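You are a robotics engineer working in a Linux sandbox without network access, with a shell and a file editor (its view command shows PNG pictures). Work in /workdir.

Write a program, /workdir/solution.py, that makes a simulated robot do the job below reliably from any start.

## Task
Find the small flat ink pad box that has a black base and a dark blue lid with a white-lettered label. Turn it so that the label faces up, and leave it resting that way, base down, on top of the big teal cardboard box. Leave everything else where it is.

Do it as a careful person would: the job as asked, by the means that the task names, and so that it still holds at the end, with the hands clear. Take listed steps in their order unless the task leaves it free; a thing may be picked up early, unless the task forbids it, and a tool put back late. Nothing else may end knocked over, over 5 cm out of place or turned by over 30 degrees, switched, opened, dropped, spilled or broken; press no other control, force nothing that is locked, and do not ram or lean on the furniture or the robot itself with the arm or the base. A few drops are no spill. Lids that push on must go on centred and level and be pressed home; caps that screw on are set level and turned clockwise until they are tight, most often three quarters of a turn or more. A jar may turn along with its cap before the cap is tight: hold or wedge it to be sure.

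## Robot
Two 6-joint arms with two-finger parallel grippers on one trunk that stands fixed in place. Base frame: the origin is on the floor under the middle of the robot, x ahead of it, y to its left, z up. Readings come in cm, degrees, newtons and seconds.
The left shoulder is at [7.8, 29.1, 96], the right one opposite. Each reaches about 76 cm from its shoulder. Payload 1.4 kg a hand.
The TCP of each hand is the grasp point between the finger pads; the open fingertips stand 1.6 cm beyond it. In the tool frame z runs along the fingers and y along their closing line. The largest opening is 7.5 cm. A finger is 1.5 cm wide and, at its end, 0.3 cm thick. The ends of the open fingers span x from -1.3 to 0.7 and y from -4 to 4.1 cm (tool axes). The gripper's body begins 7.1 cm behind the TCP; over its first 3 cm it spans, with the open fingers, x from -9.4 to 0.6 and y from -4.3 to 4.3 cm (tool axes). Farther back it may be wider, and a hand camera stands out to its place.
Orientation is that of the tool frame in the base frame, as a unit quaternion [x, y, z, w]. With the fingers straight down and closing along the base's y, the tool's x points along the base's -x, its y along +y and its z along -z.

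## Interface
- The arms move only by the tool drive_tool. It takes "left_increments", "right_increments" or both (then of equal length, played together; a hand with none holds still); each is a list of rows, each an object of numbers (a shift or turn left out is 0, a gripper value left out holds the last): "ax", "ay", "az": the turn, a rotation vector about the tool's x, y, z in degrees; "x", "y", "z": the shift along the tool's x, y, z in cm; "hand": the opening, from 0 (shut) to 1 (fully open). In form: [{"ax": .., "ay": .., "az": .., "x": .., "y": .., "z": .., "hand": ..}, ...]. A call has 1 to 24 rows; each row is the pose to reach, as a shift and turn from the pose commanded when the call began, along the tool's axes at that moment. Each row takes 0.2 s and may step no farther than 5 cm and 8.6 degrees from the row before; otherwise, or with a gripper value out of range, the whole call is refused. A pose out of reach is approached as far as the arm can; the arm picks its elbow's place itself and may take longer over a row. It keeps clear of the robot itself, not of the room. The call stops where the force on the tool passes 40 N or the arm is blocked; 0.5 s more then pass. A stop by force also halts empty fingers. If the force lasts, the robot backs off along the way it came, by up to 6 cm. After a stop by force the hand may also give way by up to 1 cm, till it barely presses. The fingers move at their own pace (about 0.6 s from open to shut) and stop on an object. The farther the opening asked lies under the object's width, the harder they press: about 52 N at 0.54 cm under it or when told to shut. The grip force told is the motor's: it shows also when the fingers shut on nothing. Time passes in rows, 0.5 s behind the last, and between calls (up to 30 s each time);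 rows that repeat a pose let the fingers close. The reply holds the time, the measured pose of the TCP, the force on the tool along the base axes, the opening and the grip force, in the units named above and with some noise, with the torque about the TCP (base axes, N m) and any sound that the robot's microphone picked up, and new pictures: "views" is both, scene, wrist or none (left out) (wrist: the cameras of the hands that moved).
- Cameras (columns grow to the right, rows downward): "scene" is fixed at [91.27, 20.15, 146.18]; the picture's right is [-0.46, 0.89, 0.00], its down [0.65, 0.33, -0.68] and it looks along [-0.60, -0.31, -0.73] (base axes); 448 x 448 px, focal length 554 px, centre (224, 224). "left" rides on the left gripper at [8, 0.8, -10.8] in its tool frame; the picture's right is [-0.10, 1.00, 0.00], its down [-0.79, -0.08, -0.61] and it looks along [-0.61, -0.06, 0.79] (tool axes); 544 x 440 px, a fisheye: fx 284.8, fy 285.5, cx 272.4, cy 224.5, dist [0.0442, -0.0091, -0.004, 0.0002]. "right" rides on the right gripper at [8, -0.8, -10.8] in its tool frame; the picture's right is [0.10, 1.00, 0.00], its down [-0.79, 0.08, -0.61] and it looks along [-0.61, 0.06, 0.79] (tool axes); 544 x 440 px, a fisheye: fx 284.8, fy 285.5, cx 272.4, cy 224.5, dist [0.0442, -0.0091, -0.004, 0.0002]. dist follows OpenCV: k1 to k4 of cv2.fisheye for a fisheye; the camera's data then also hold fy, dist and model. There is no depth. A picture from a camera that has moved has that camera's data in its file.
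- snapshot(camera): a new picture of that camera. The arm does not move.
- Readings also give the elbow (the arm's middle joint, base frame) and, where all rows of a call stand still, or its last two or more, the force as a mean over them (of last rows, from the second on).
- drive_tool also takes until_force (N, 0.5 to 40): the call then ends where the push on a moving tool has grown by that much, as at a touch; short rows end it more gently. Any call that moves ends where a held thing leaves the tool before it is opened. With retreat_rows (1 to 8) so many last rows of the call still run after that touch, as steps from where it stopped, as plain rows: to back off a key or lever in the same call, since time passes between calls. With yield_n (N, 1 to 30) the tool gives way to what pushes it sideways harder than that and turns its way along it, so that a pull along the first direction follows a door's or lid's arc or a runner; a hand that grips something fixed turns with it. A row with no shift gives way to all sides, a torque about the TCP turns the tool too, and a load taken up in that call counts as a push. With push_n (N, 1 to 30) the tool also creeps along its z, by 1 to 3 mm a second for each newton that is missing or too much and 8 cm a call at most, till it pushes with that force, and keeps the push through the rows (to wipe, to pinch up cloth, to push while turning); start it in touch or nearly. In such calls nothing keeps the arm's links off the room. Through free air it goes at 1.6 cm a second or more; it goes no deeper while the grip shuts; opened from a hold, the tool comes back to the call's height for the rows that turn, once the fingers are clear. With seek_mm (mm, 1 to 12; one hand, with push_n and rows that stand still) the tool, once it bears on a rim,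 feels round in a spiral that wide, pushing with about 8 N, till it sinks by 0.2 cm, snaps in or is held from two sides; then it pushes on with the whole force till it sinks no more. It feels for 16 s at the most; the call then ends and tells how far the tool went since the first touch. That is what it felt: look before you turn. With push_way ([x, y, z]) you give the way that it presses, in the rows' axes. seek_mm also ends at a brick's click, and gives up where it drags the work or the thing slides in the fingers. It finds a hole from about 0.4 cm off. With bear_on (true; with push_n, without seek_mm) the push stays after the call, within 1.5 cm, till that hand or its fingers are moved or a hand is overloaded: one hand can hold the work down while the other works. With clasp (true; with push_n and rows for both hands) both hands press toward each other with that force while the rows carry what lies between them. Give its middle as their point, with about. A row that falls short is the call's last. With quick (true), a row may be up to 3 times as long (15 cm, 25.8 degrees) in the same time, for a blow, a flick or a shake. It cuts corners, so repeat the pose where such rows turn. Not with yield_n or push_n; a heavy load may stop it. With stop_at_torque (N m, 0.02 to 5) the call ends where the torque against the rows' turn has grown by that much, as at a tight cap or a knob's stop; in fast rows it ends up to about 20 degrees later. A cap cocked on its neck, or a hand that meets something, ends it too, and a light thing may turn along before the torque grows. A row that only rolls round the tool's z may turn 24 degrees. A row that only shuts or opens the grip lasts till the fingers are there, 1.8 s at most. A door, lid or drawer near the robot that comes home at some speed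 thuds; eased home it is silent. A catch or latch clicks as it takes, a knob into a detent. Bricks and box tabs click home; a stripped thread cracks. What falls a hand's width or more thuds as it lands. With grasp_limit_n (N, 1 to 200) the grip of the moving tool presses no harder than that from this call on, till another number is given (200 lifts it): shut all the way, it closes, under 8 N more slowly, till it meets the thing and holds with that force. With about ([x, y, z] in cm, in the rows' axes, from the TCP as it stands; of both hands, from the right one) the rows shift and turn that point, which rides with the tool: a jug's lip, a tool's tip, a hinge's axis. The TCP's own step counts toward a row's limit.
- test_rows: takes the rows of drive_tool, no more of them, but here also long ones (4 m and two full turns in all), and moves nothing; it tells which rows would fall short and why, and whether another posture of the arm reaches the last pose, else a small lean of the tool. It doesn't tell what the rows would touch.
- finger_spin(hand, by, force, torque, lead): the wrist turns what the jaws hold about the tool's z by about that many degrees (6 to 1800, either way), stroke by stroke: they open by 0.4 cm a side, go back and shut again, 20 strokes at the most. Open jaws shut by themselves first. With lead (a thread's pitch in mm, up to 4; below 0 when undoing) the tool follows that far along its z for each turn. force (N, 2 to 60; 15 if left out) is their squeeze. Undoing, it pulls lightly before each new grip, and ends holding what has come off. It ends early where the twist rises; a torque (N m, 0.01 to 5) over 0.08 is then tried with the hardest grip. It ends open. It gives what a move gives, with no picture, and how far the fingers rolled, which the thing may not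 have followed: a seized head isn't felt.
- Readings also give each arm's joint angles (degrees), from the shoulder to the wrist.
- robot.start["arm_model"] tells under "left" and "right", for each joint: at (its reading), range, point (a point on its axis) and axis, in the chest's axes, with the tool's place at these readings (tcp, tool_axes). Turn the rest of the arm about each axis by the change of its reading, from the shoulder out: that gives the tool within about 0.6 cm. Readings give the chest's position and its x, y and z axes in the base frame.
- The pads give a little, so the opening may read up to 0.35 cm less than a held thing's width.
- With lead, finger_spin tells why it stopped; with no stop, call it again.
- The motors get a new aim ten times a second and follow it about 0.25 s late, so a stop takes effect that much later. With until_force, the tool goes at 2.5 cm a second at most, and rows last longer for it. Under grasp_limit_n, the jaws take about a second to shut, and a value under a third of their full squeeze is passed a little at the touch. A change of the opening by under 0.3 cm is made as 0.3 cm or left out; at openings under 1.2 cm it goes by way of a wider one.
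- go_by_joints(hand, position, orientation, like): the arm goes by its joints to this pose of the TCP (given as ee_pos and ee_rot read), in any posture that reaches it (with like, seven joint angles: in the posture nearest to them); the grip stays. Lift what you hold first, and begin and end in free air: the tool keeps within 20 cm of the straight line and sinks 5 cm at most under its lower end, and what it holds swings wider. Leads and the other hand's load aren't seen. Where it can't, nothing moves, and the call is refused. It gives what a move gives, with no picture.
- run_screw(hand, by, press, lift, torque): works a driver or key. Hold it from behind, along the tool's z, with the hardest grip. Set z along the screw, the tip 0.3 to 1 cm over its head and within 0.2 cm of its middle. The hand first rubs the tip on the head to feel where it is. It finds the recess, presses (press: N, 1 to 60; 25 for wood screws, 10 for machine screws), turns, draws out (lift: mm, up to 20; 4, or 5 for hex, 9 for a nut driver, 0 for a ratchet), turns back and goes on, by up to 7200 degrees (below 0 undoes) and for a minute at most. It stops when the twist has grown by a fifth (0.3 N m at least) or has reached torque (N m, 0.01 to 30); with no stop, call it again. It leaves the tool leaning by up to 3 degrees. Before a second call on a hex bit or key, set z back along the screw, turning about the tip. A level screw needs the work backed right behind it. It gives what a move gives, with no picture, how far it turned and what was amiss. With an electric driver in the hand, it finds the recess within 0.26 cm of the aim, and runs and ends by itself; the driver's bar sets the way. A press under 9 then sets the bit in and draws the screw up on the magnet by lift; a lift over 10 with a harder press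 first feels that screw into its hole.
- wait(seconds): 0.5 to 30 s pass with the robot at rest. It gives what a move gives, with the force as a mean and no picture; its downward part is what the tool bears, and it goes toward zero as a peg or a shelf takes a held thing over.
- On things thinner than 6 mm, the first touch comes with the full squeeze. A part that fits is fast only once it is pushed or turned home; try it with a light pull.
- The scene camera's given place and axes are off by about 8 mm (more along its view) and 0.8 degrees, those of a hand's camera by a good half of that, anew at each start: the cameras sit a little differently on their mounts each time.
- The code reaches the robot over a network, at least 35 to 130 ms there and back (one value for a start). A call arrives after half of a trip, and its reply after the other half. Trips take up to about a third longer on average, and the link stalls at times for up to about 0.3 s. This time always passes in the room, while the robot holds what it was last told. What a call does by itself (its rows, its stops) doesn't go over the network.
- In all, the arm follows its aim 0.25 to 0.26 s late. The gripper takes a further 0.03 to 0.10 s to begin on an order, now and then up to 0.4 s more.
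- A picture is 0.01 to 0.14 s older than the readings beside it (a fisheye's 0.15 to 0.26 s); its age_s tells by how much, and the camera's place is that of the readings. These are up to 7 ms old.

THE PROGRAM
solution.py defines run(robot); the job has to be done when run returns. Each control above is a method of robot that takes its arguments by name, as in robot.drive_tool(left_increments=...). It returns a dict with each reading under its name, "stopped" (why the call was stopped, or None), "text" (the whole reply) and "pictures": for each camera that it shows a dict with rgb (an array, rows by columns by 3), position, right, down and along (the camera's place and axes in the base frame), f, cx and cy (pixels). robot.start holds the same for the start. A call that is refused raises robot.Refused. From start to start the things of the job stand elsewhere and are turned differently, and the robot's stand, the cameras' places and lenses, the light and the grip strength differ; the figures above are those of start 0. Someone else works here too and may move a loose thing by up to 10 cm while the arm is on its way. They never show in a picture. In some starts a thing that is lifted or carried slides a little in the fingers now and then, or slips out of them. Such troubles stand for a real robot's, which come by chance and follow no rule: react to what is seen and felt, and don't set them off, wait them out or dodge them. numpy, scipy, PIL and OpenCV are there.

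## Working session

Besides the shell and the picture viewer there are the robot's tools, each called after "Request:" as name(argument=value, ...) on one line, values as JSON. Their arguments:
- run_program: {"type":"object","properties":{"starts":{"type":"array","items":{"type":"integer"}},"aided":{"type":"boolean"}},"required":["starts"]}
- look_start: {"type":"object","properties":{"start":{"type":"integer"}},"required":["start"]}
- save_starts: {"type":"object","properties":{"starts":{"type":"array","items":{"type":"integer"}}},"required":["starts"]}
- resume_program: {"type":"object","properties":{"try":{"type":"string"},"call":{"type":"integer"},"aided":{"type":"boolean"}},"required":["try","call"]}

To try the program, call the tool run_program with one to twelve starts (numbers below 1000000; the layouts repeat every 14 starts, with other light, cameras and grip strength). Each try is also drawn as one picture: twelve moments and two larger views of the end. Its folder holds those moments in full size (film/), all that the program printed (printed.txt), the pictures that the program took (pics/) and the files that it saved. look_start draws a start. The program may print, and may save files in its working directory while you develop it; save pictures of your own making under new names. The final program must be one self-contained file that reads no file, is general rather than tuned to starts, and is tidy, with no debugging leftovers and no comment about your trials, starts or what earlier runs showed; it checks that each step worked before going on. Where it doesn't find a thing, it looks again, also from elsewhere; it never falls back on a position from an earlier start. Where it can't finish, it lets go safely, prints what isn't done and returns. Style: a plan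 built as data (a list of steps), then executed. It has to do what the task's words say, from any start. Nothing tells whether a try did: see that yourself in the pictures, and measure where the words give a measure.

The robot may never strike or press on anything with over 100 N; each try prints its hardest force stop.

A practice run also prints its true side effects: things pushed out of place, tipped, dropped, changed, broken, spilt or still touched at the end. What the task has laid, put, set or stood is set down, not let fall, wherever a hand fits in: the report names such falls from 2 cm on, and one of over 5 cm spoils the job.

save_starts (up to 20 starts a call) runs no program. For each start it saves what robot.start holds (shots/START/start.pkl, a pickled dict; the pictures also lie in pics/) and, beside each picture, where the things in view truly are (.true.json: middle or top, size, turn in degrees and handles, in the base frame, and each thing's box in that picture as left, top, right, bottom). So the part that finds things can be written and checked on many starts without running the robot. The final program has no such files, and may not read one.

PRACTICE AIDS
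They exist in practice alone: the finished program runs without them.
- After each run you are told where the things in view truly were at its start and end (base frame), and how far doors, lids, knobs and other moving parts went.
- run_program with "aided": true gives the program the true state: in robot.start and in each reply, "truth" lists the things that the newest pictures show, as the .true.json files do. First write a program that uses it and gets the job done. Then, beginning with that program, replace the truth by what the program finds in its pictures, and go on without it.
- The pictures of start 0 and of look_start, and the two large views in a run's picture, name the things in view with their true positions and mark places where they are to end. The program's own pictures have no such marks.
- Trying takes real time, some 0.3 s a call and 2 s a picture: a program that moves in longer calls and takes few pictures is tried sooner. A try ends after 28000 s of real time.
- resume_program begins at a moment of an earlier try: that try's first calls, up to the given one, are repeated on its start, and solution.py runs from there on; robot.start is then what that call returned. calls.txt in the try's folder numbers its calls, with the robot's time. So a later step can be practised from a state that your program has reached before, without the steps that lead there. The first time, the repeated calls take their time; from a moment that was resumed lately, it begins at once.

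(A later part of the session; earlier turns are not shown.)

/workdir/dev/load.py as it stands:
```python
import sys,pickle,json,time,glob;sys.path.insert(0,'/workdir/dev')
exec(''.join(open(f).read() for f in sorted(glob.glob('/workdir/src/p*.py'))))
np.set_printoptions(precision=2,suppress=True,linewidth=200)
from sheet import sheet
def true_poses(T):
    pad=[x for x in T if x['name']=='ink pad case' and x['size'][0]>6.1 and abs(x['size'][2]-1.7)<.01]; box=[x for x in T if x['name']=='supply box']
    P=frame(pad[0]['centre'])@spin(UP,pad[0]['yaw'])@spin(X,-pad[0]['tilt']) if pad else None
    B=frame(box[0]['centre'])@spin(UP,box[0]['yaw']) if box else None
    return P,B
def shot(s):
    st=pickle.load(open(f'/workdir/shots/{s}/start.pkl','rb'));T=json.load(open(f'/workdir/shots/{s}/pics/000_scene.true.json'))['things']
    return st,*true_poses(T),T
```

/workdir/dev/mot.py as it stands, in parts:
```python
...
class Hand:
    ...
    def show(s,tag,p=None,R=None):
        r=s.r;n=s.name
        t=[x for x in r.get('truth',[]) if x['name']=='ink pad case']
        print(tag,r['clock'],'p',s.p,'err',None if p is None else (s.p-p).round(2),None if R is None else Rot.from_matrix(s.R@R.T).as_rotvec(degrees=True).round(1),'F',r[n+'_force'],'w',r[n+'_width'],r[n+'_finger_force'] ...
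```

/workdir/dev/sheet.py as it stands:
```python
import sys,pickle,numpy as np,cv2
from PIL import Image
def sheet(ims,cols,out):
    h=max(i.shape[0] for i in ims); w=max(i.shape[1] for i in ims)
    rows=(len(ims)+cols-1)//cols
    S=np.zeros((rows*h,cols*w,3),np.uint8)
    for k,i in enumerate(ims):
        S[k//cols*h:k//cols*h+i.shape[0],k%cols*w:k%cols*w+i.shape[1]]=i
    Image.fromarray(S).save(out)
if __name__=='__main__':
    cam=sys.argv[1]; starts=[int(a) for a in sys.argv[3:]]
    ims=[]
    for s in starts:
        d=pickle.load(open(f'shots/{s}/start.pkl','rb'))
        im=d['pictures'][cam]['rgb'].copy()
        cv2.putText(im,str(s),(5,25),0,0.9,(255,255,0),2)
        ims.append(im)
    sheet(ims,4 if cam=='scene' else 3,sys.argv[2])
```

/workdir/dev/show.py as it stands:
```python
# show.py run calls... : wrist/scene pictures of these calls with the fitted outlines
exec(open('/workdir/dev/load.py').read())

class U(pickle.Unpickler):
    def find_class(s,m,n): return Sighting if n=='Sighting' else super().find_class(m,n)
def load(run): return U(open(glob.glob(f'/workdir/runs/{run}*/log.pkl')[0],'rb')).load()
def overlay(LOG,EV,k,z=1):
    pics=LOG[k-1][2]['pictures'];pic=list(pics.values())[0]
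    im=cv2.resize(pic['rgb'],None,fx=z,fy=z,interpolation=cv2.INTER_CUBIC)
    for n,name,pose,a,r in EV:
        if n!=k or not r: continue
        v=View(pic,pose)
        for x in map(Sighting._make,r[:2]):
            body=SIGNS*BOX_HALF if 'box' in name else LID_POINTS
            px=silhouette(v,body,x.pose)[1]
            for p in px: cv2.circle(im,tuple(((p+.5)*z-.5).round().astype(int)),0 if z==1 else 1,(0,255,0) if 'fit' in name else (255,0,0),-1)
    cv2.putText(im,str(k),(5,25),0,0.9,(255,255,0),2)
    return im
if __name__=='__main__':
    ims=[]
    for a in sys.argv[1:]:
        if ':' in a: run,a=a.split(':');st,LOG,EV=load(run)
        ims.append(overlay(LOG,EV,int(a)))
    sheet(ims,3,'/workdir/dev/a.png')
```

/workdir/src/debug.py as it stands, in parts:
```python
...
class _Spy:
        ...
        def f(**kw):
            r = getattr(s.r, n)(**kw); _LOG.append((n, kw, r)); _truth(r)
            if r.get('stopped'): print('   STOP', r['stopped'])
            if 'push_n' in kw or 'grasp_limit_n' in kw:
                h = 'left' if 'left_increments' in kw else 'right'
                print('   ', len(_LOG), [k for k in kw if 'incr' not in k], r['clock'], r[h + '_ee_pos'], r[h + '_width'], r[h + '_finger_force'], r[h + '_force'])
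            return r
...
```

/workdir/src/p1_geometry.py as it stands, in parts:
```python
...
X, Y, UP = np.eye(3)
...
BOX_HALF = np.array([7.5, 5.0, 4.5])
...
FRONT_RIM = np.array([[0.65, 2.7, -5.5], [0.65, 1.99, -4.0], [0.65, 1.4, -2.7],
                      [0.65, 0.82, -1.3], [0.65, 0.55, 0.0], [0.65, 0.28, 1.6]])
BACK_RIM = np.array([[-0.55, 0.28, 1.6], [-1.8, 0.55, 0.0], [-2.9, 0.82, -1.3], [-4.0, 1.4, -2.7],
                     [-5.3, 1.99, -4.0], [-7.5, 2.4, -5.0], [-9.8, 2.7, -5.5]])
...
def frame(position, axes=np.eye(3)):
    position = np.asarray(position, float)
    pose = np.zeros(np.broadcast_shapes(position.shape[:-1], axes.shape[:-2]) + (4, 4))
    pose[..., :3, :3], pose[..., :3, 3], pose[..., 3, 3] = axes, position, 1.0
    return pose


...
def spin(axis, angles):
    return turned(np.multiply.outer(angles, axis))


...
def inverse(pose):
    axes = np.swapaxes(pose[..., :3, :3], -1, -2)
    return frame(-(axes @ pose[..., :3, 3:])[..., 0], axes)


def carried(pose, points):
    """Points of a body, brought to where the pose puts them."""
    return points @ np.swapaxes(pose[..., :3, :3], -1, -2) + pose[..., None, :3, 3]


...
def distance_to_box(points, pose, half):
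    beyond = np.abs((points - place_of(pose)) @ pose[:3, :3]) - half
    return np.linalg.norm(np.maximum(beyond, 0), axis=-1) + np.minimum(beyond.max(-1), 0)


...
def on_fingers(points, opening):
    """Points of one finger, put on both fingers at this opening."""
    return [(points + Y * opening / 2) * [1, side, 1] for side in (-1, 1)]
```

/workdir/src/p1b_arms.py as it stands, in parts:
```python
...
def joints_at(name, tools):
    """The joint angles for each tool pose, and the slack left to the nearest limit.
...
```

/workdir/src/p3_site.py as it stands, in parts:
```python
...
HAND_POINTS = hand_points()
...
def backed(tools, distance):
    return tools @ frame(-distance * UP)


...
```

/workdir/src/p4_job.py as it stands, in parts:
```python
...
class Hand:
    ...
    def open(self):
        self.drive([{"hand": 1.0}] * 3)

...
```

View /workdir/dev/a.png

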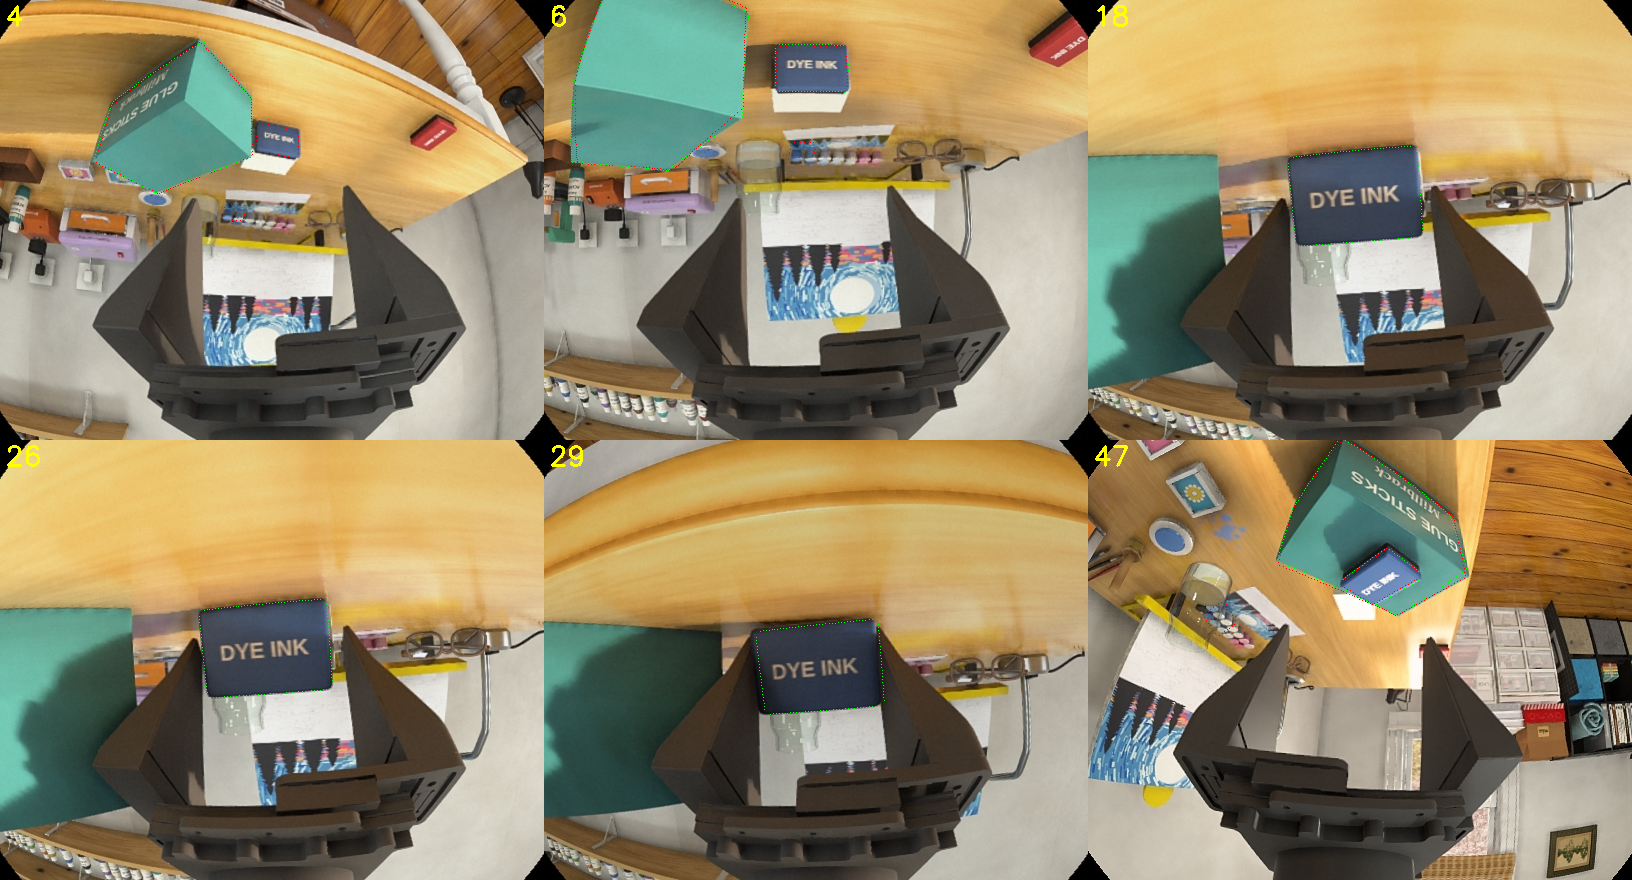

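```bash
cd /workdir && cat > dev/tight.py <<'E'
exec(open('dev/load.py').read())
def finger(step,outer):
    P=[]
    for z in np.arange(1.6,-5.51,-step/1.0).tolist()+[-5.5]:
        xb=np.interp(-z,-BACK_RIM[:,2],BACK_RIM[:,0]);t=np.interp(-z,-BACK_RIM[:,2],BACK_RIM[:,1])
        for x in np.linspace(xb,.65,int((.65-xb)/step)+2): P.append([x,t*outer,z])
    return np.array(P)
OUT=finger(.35,1);IN=finger(.2,0);IN=IN[IN[:,2]>-4.5]
REST=HAND_POINTS[HAND_POINTS[:,2]<-6]
for s in (10,3,13,4,8):
    st,P,B,T=shot(s);clip=frame([x for x in T if x['name']=='clip box'][0]['centre'])@spin(UP,45) if any(x['name']=='clip box' for x in T) else None
    res=[]
    for b,up,phi,psi,op in itertools.product((36,44,50,54),(0,.6,1.2,1.8),(0,-5,-10,-15,-20,5,10,15,20),(0,-4,-8,4,8),(7.5,7.0)):
        tool=spin(Y,b);tips=carried(tool,np.array([FRONT_RIM[-1],BACK_RIM[0]]))[:,2].max()
        tool[0,3]=-.5*np.sin(np.radians(b))-up;tool[2,3]=.85-.4-tips
        base=[P@spin(X,180)@spin(UP,k) for k in (90,270)];base=[x for x in base if (x@tool)[2,2]<-.6][0]
        G=base@spin(X,psi)@spin(UP,phi)@tool
        sl=joints_at('left',G)[1]
        if sl<2: continue
        F=[carried(inverse(P)@G,f) for f in on_fingers(IN,op)]
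        F=[f[(np.abs(f[:,1])<2.1)&(np.abs(f[:,2])<.8)] for f in F]
        if min(map(len,F))<12: continue
        if min(f[:,2].min() for f in [carried(inverse(P)@G,f) for f in on_fingers(IN,op)])<-.85: continue
        g=[np.abs(f[:,0]).min()-3.1 for f in F];gap=np.mean(g)
        sh=sum(np.sign(f[0,0])*x for f,x in zip(F,g))/2
        G=frame(-sh*P[:3,0])@G
        pts=np.vstack([*on_fingers(OUT,op),REST])
        c=min(distance_to_box(carried(backed(G,d),pts),B,BOX_HALF).min() for d in (0,1,2,3,5))
        res.append((c,gap,min(map(len,F))*.04,sl,b,up,phi,psi,op))
    R=np.array(res);print('layout',s,' clearance gap area slack b up phi psi op')
    sq=R[(R[:,6]==0)&(R[:,7]==0)]
    print(R[(R[:,4]==36)&(R[:,5]==0)&(R[:,6]==0)&(R[:,7]==0)&(R[:,8]==7.5)]); print(sq[np.argsort(-sq[:,0])[:2]])
    if s in (10,3):
        for lim in (5,10,15,20):
            Q=R[(np.abs(R[:,6])<=lim)&(R[:,1]>.33)]; print(lim);print(Q[np.argsort(-Q[:,0])[:3]])
E
python dev/tight.py
```

```text
layout 10  clearance gap area slack b up phi psi op
[[-1.09  0.65  3.48 28.92 36.    0.    0.    0.    7.5 ]]
[[-0.75  0.4   1.72 16.14 44.    1.8   0.    0.    7.  ]
 [-0.79  0.65  1.72 16.14 44.    1.8   0.    0.    7.5 ]]
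5
[[-0.28  0.33  1.4  12.98 44.    1.8  -5.    0.    7.  ]
 [-0.3   0.57  1.   22.21 36.    1.8  -5.    4.    7.5 ]
 [-0.35  0.58  1.04 10.58 44.    1.8  -5.    4.    7.5 ]]
10
[[  0.01   0.51   0.8    6.85  44.     1.8  -10.     4.     7.5 ]
 [ -0.03   0.52   0.92   9.8   44.     1.8  -10.     0.     7.5 ]
 [ -0.07   0.51   0.68  18.84  36.     1.8  -10.     4.     7.5 ]]
15
[[  0.51   0.45   0.52   6.64  44.     1.8  -15.     0.     7.5 ]
 [  0.46   0.43   0.6    9.86  44.     1.8  -15.    -4.     7.5 ]
 [  0.3    0.37   1.08   3.96  44.     1.2  -15.     4.     7.5 ]]
20
[[  0.51   0.45   0.52   6.64  44.     1.8  -15.     0.     7.5 ]
 [  0.46   0.43   0.6    9.86  44.     1.8  -15.    -4.     7.5 ]
 [  0.3    0.37   1.08   3.96  44.     1.2  -15.     4.     7.5 ]]
layout 3  clearance gap area slack b up phi psi op
[[ 0.06  0.65  3.48 18.6  36.    0.    0.    0.    7.5 ]]
[[ 0.67  0.4   1.72 17.43 36.    1.8   0.    0.    7.  ]
 [ 0.55  0.4   2.44 17.85 36.    1.2   0.    0.    7.  ]]
5
[[ 1.19  0.34  1.32 15.34 36.    1.8  -5.    0.    7.  ]
 [ 1.12  0.57  1.   13.21 36.    1.8  -5.    4.    7.5 ]
 [ 1.06  0.55  1.64 13.72 36.    1.2  -5.    4.    7.5 ]]
10
[[  1.3    0.51   0.68  10.62  36.     1.8  -10.     4.     7.5 ]
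 [  1.29   0.46   1.32  11.22  36.     1.2  -10.     4.     7.5 ]
 [  1.28   0.41   1.88  11.79  36.     0.6  -10.     4.     7.5 ]]
15
[[  1.4    0.37   1.     8.74  36.     1.2  -15.     4.     7.5 ]
 [  1.38   0.45   0.48  11.19  36.     1.8  -15.     0.     7.5 ]
 [  1.34   0.45   0.52  13.98  36.     1.8  -15.    -4.     7.5 ]]
20
[[  1.4    0.37   1.     8.74  36.     1.2  -15.     4.     7.5 ]
 [  1.38   0.45   0.48  11.19  36.     1.8  -15.     0.     7.5 ]
 [  1.34   0.45   0.52  13.98  36.     1.8  -15.    -4.     7.5 ]]
layout 13  clearance gap area slack b up phi psi op
[[ 1.86  0.65  3.48 28.92 36.    0.    0.    0.    7.5 ]]
[[ 2.12  0.4   1.72 27.75 36.    1.8   0.    0.    7.  ]
 [ 2.11  0.4   3.48 28.92 36.    0.    0.    0.    7.  ]]
layout 4  clearance gap area slack b up phi psi op
[[ 1.96  0.65  3.48 18.59 36.    0.    0.    0.    7.5 ]]
[[ 2.66  0.4   1.72 17.47 36.    1.8   0.    0.    7.  ]
 [ 2.48  0.4   1.72  6.23 44.    1.8   0.    0.    7.  ]]
layout 8  clearance gap area slack b up phi psi op
[[ 4.71  0.65  3.48 37.09 36.    0.    0.    0.    7.5 ]]
[[ 5.35  0.4   1.72 35.89 36.    1.8   0.    0.    7.  ]
 [ 5.21  0.4   2.44 36.32 36.    1.2   0.    0.    7.  ]]
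```

```bash
cd /workdir && python - <<'E'
exec(open('dev/show.py').read().replace("__name__=='__main__'","False"))
st,LOG,EV=load('009_start10')
a=overlay(LOG,EV,4,4)[100:800,320:1250];b=overlay(LOG,EV,47,4)[0:700,700:1630]
sheet([a,b],2,'dev/a.png')
E
```

```text
(no output)
```

View /workdir/dev/a.png

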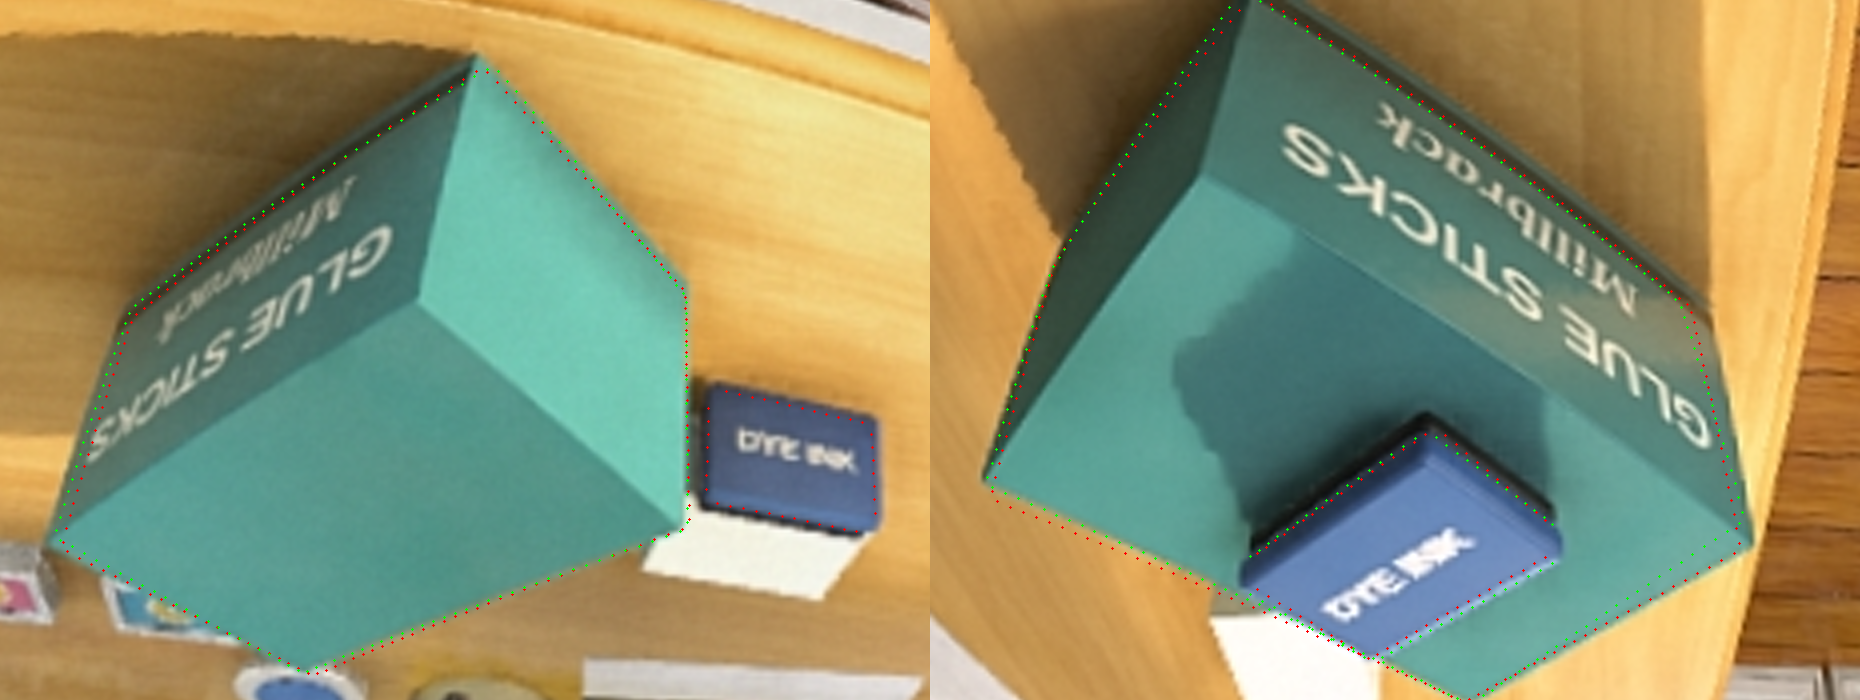

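```bash
cd /workdir && wc -l src/*.py && cat dev/build.sh && cat src/p1_geometry.py src/p1b_arms.py
```

```text
   57 src/debug.py
  129 src/p1_geometry.py
   57 src/p1b_arms.py
  389 src/p2_vision.py
  195 src/p3_site.py
  336 src/p4_job.py
 1163 total
#!/bin/bash
cd /workdir
python - "$@" <<'P'
import glob,sys
s='\n\n'.join(open(f).read().strip('\n')+'\n' for f in sorted(glob.glob('src/p*.py')))
if 'dev' in sys.argv: s+=open('src/debug.py').read()
open('solution.py','w').write(s)
P
python -c "import sys;sys.dont_write_bytecode=True;import solution"; wc -l solution.py
"""Turn the dark blue ink pad label up and leave it on top of the teal box.

The job goes in rounds. Each round looks for the box and the pad, builds a list of steps for
one transfer of the pad, and executes it. The pad is held by its ends with slanted fingers, so
a quarter turn of the hand lays it flat. Where one hand cannot both fetch it and reach the box,
the pad is first laid on a bare spot of the table. The arms' readings are only roughly right,
so every close move is steered by the hand's own camera. Lengths are in cm, angles in degrees,
and poses are 4 x 4 matrices or arrays of them.
"""
import itertools
from collections import namedtuple

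import cv2
import numpy as np
from scipy.optimize import least_squares
from scipy.spatial.transform import Rotation

X, Y, UP = np.eye(3)
SIGNS = np.array(list(itertools.product((-1.0, 1.0), repeat=3)))

# The things, about their middles. The pad's z is the way its label faces.
PAD_HALF = np.array([3.1, 2.2, 0.85])
LID = (np.array([-3.11, -2.18, -0.05]), np.array([3.11, 2.18, 0.85]))
BASE = (np.array([-2.95, -2.08, -0.85]), np.array([2.95, 2.08, -0.05]))
EDGE_TILT = 83.0  # The lid is wider than the base, so on an edge the pad leans back.
BOX_HALF = np.array([7.5, 5.0, 4.5])
USUAL_TABLE_HEIGHT = 75.0

# The gripper, in the tool frame. A finger's rim is listed as (x, thickness, z).
FULL_OPENING = 7.5
FRONT_RIM = np.array([[0.65, 2.7, -5.5], [0.65, 1.99, -4.0], [0.65, 1.4, -2.7],
                      [0.65, 0.82, -1.3], [0.65, 0.55, 0.0], [0.65, 0.28, 1.6]])
BACK_RIM = np.array([[-0.55, 0.28, 1.6], [-1.8, 0.55, 0.0], [-2.9, 0.82, -1.3], [-4.0, 1.4, -2.7],
                     [-5.3, 1.99, -4.0], [-7.5, 2.4, -5.0], [-9.8, 2.7, -5.5]])
FINGER_OUTLINE = np.array([*FRONT_RIM[[1, 3, 4, 5]], [0.65, 0, 1.6], [-0.52, 0, 1.6],
                           [-2.19, 0, -0.5], [-4.16, 0, -3.6]])


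class Setback(Exception):
    """A step did not work out; the round begins anew."""


# ---------------------------------------------------------------- geometry

def unit(v):
    return v / np.linalg.norm(v, axis=-1, keepdims=True)


def frame(position, axes=np.eye(3)):
    position = np.asarray(position, float)
    pose = np.zeros(np.broadcast_shapes(position.shape[:-1], axes.shape[:-2]) + (4, 4))
    pose[..., :3, :3], pose[..., :3, 3], pose[..., 3, 3] = axes, position, 1.0
    return pose


def turned(vector):
    """The turn by a rotation vector."""
    vector = np.asarray(vector, float)
    axes = Rotation.from_rotvec(vector.reshape(-1, 3), degrees=True).as_matrix()
    return frame(np.zeros(3), axes.reshape(vector.shape[:-1] + (3, 3)))


def spin(axis, angles):
    return turned(np.multiply.outer(angles, axis))


def turn_of(pose):
    return Rotation.from_matrix(pose[..., :3, :3]).as_rotvec(degrees=True)


def place_of(pose):
    return pose[..., :3, 3]


def inverse(pose):
    axes = np.swapaxes(pose[..., :3, :3], -1, -2)
    return frame(-(axes @ pose[..., :3, 3:])[..., 0], axes)


def carried(pose, points):
    """Points of a body, brought to where the pose puts them."""
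    return points @ np.swapaxes(pose[..., :3, :3], -1, -2) + pose[..., None, :3, 3]


def nudged(pose, step):
    """The pose shifted by step[:3] and turned about its own origin by step[3:], in outer axes."""
    return frame(place_of(pose) + step[..., :3], (turned(step[..., 3:]) @ pose)[..., :3, :3])


def gap_between(a, b):
    """The distance and the angle between two poses."""
    change = inverse(a) @ b
    return np.linalg.norm(place_of(change), axis=-1), np.linalg.norm(turn_of(change), axis=-1)


def foot_of(pose, half):
    """The height of a box's lowest corner."""
    return pose[..., 2, 3] - np.abs(pose[..., 2, :3]) @ half


def distance_to_box(points, pose, half):
    beyond = np.abs((points - place_of(pose)) @ pose[:3, :3]) - half
    return np.linalg.norm(np.maximum(beyond, 0), axis=-1) + np.minimum(beyond.max(-1), 0)


def ray_depths(origin, rays, poses, low, high):
    """How far each ray goes till it meets a box, for each pose of the box; inf for a miss."""
    back = inverse(poses)
    start = carried(back, origin[None])[:, 0].astype(np.float32)
    near, far = 0.0, np.inf
    for axis in range(3):
        way = back[:, axis, :3].astype(np.float32) @ rays.T.astype(np.float32) + 1e-9
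        a, b = ((np.float32(end[axis]) - start[:, axis, None]) / way for end in (low, high))
        near, far = np.maximum(near, np.minimum(a, b)), np.minimum(far, np.maximum(a, b))
    return np.where(near < far, near, np.inf)


def rounded_box(low, high, radius):
    """The corner points of a box with rounded edges."""
    centres = np.where(SIGNS > 0, high - radius, low + radius)
    ways = unit((SIGNS[1:] + 1) / 2)
    return np.unique((centres[:, None] + radius * SIGNS[:, None] * ways).reshape(-1, 3), axis=0)


def on_fingers(points, opening):
    """Points of one finger, put on both fingers at this opening."""
    return [(points + Y * opening / 2) * [1, side, 1] for side in (-1, 1)]



# ---------------------------------------------------------------- the arms

SIDES = {"left": 1, "right": -1}
SHOULDER = np.array([6.0, 30.0, 96.0])
SHOULDER_OFFSET, UPPER_ARM, FOREARM, WRIST_LINK = 2.0, 26.4, 25.22, 7.4
WRIST_IN_TOOL = np.array([-4.4, 0.0, -16.63])
# Joints: turn of the base, shoulder, bend of the elbow, wrist pitch, wrist yaw, roll.
LOWEST_JOINTS = np.array([-148, -88, 0, -74, -88, -118])
HIGHEST_JOINTS = np.array([148, 118, 161, 102, 88, 118])


def shoulder_of(name):
    return SHOULDER * [1, SIDES[name], 1]


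def within_reach(places):
    nearest = np.hypot(places[..., 0] - SHOULDER[0], np.abs(places[..., 1]) - SHOULDER[1])
    return (places[..., 0] > 20) & (nearest < 80)


def joints_at(name, tools):
    """The joint angles for each tool pose, and the slack left to the nearest limit.

    The slack is in degrees, and a centimetre of spare reach counts as four.
    """
    wrist = carried(tools, WRIST_IN_TOOL[None])[..., 0, :] - shoulder_of(name)
    turn = np.arctan2(wrist[..., 1], wrist[..., 0])
    cos, sin = np.cos(turn)[..., None], np.sin(turn)[..., None]
    out = cos * tools[..., 0, :3] + sin * tools[..., 1, :3]
    aside = cos * tools[..., 1, :3] - sin * tools[..., 0, :3]
    yaw = np.arcsin(np.clip(aside[..., 2], -1, 1))
    roll = np.arctan2(aside[..., 0], aside[..., 1])
    pitch = np.arctan2(out[..., 2], tools[..., 2, 2]) % (2 * np.pi)
    far = np.hypot(wrist[..., 0], wrist[..., 1]) - SHOULDER_OFFSET - WRIST_LINK * np.sin(pitch)
    high = wrist[..., 2] - WRIST_LINK * np.cos(pitch)
    span = np.hypot(far, high)
    bend = np.arccos(np.clip((span ** 2 - UPPER_ARM ** 2 - FOREARM ** 2)
                             / (2 * UPPER_ARM * FOREARM), -1, 1))
    lift = np.arctan2(far, high) - np.arctan2(FOREARM * np.sin(bend),
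                                              UPPER_ARM + FOREARM * np.cos(bend))
    joints = np.degrees(np.stack([turn, lift, bend, pitch - lift - bend, yaw, roll], -1))
    slack = np.minimum(joints - LOWEST_JOINTS, HIGHEST_JOINTS - joints).min(-1)
    return joints, np.minimum(slack, 4 * (UPPER_ARM + FOREARM - 0.2 - span))


def tool_at(name, joints):
    turn, lift, bend, pitch, yaw, roll = np.moveaxis(joints, -1, 0)
    return (frame(shoulder_of(name)) @ spin(UP, turn) @ frame(SHOULDER_OFFSET * X)
            @ spin(Y, lift) @ frame(UPPER_ARM * UP) @ spin(Y, bend) @ frame(FOREARM * UP)
            @ spin(Y, pitch) @ frame(WRIST_LINK * UP) @ spin(X, -yaw) @ spin(UP, roll)
            @ frame(-WRIST_IN_TOOL))


def aimed(heading, tilt):
    """The tool's axes with the fingers tilted from straight down towards a heading."""
    return spin(UP, heading) @ spin(Y, 180 - np.asarray(tilt))
```

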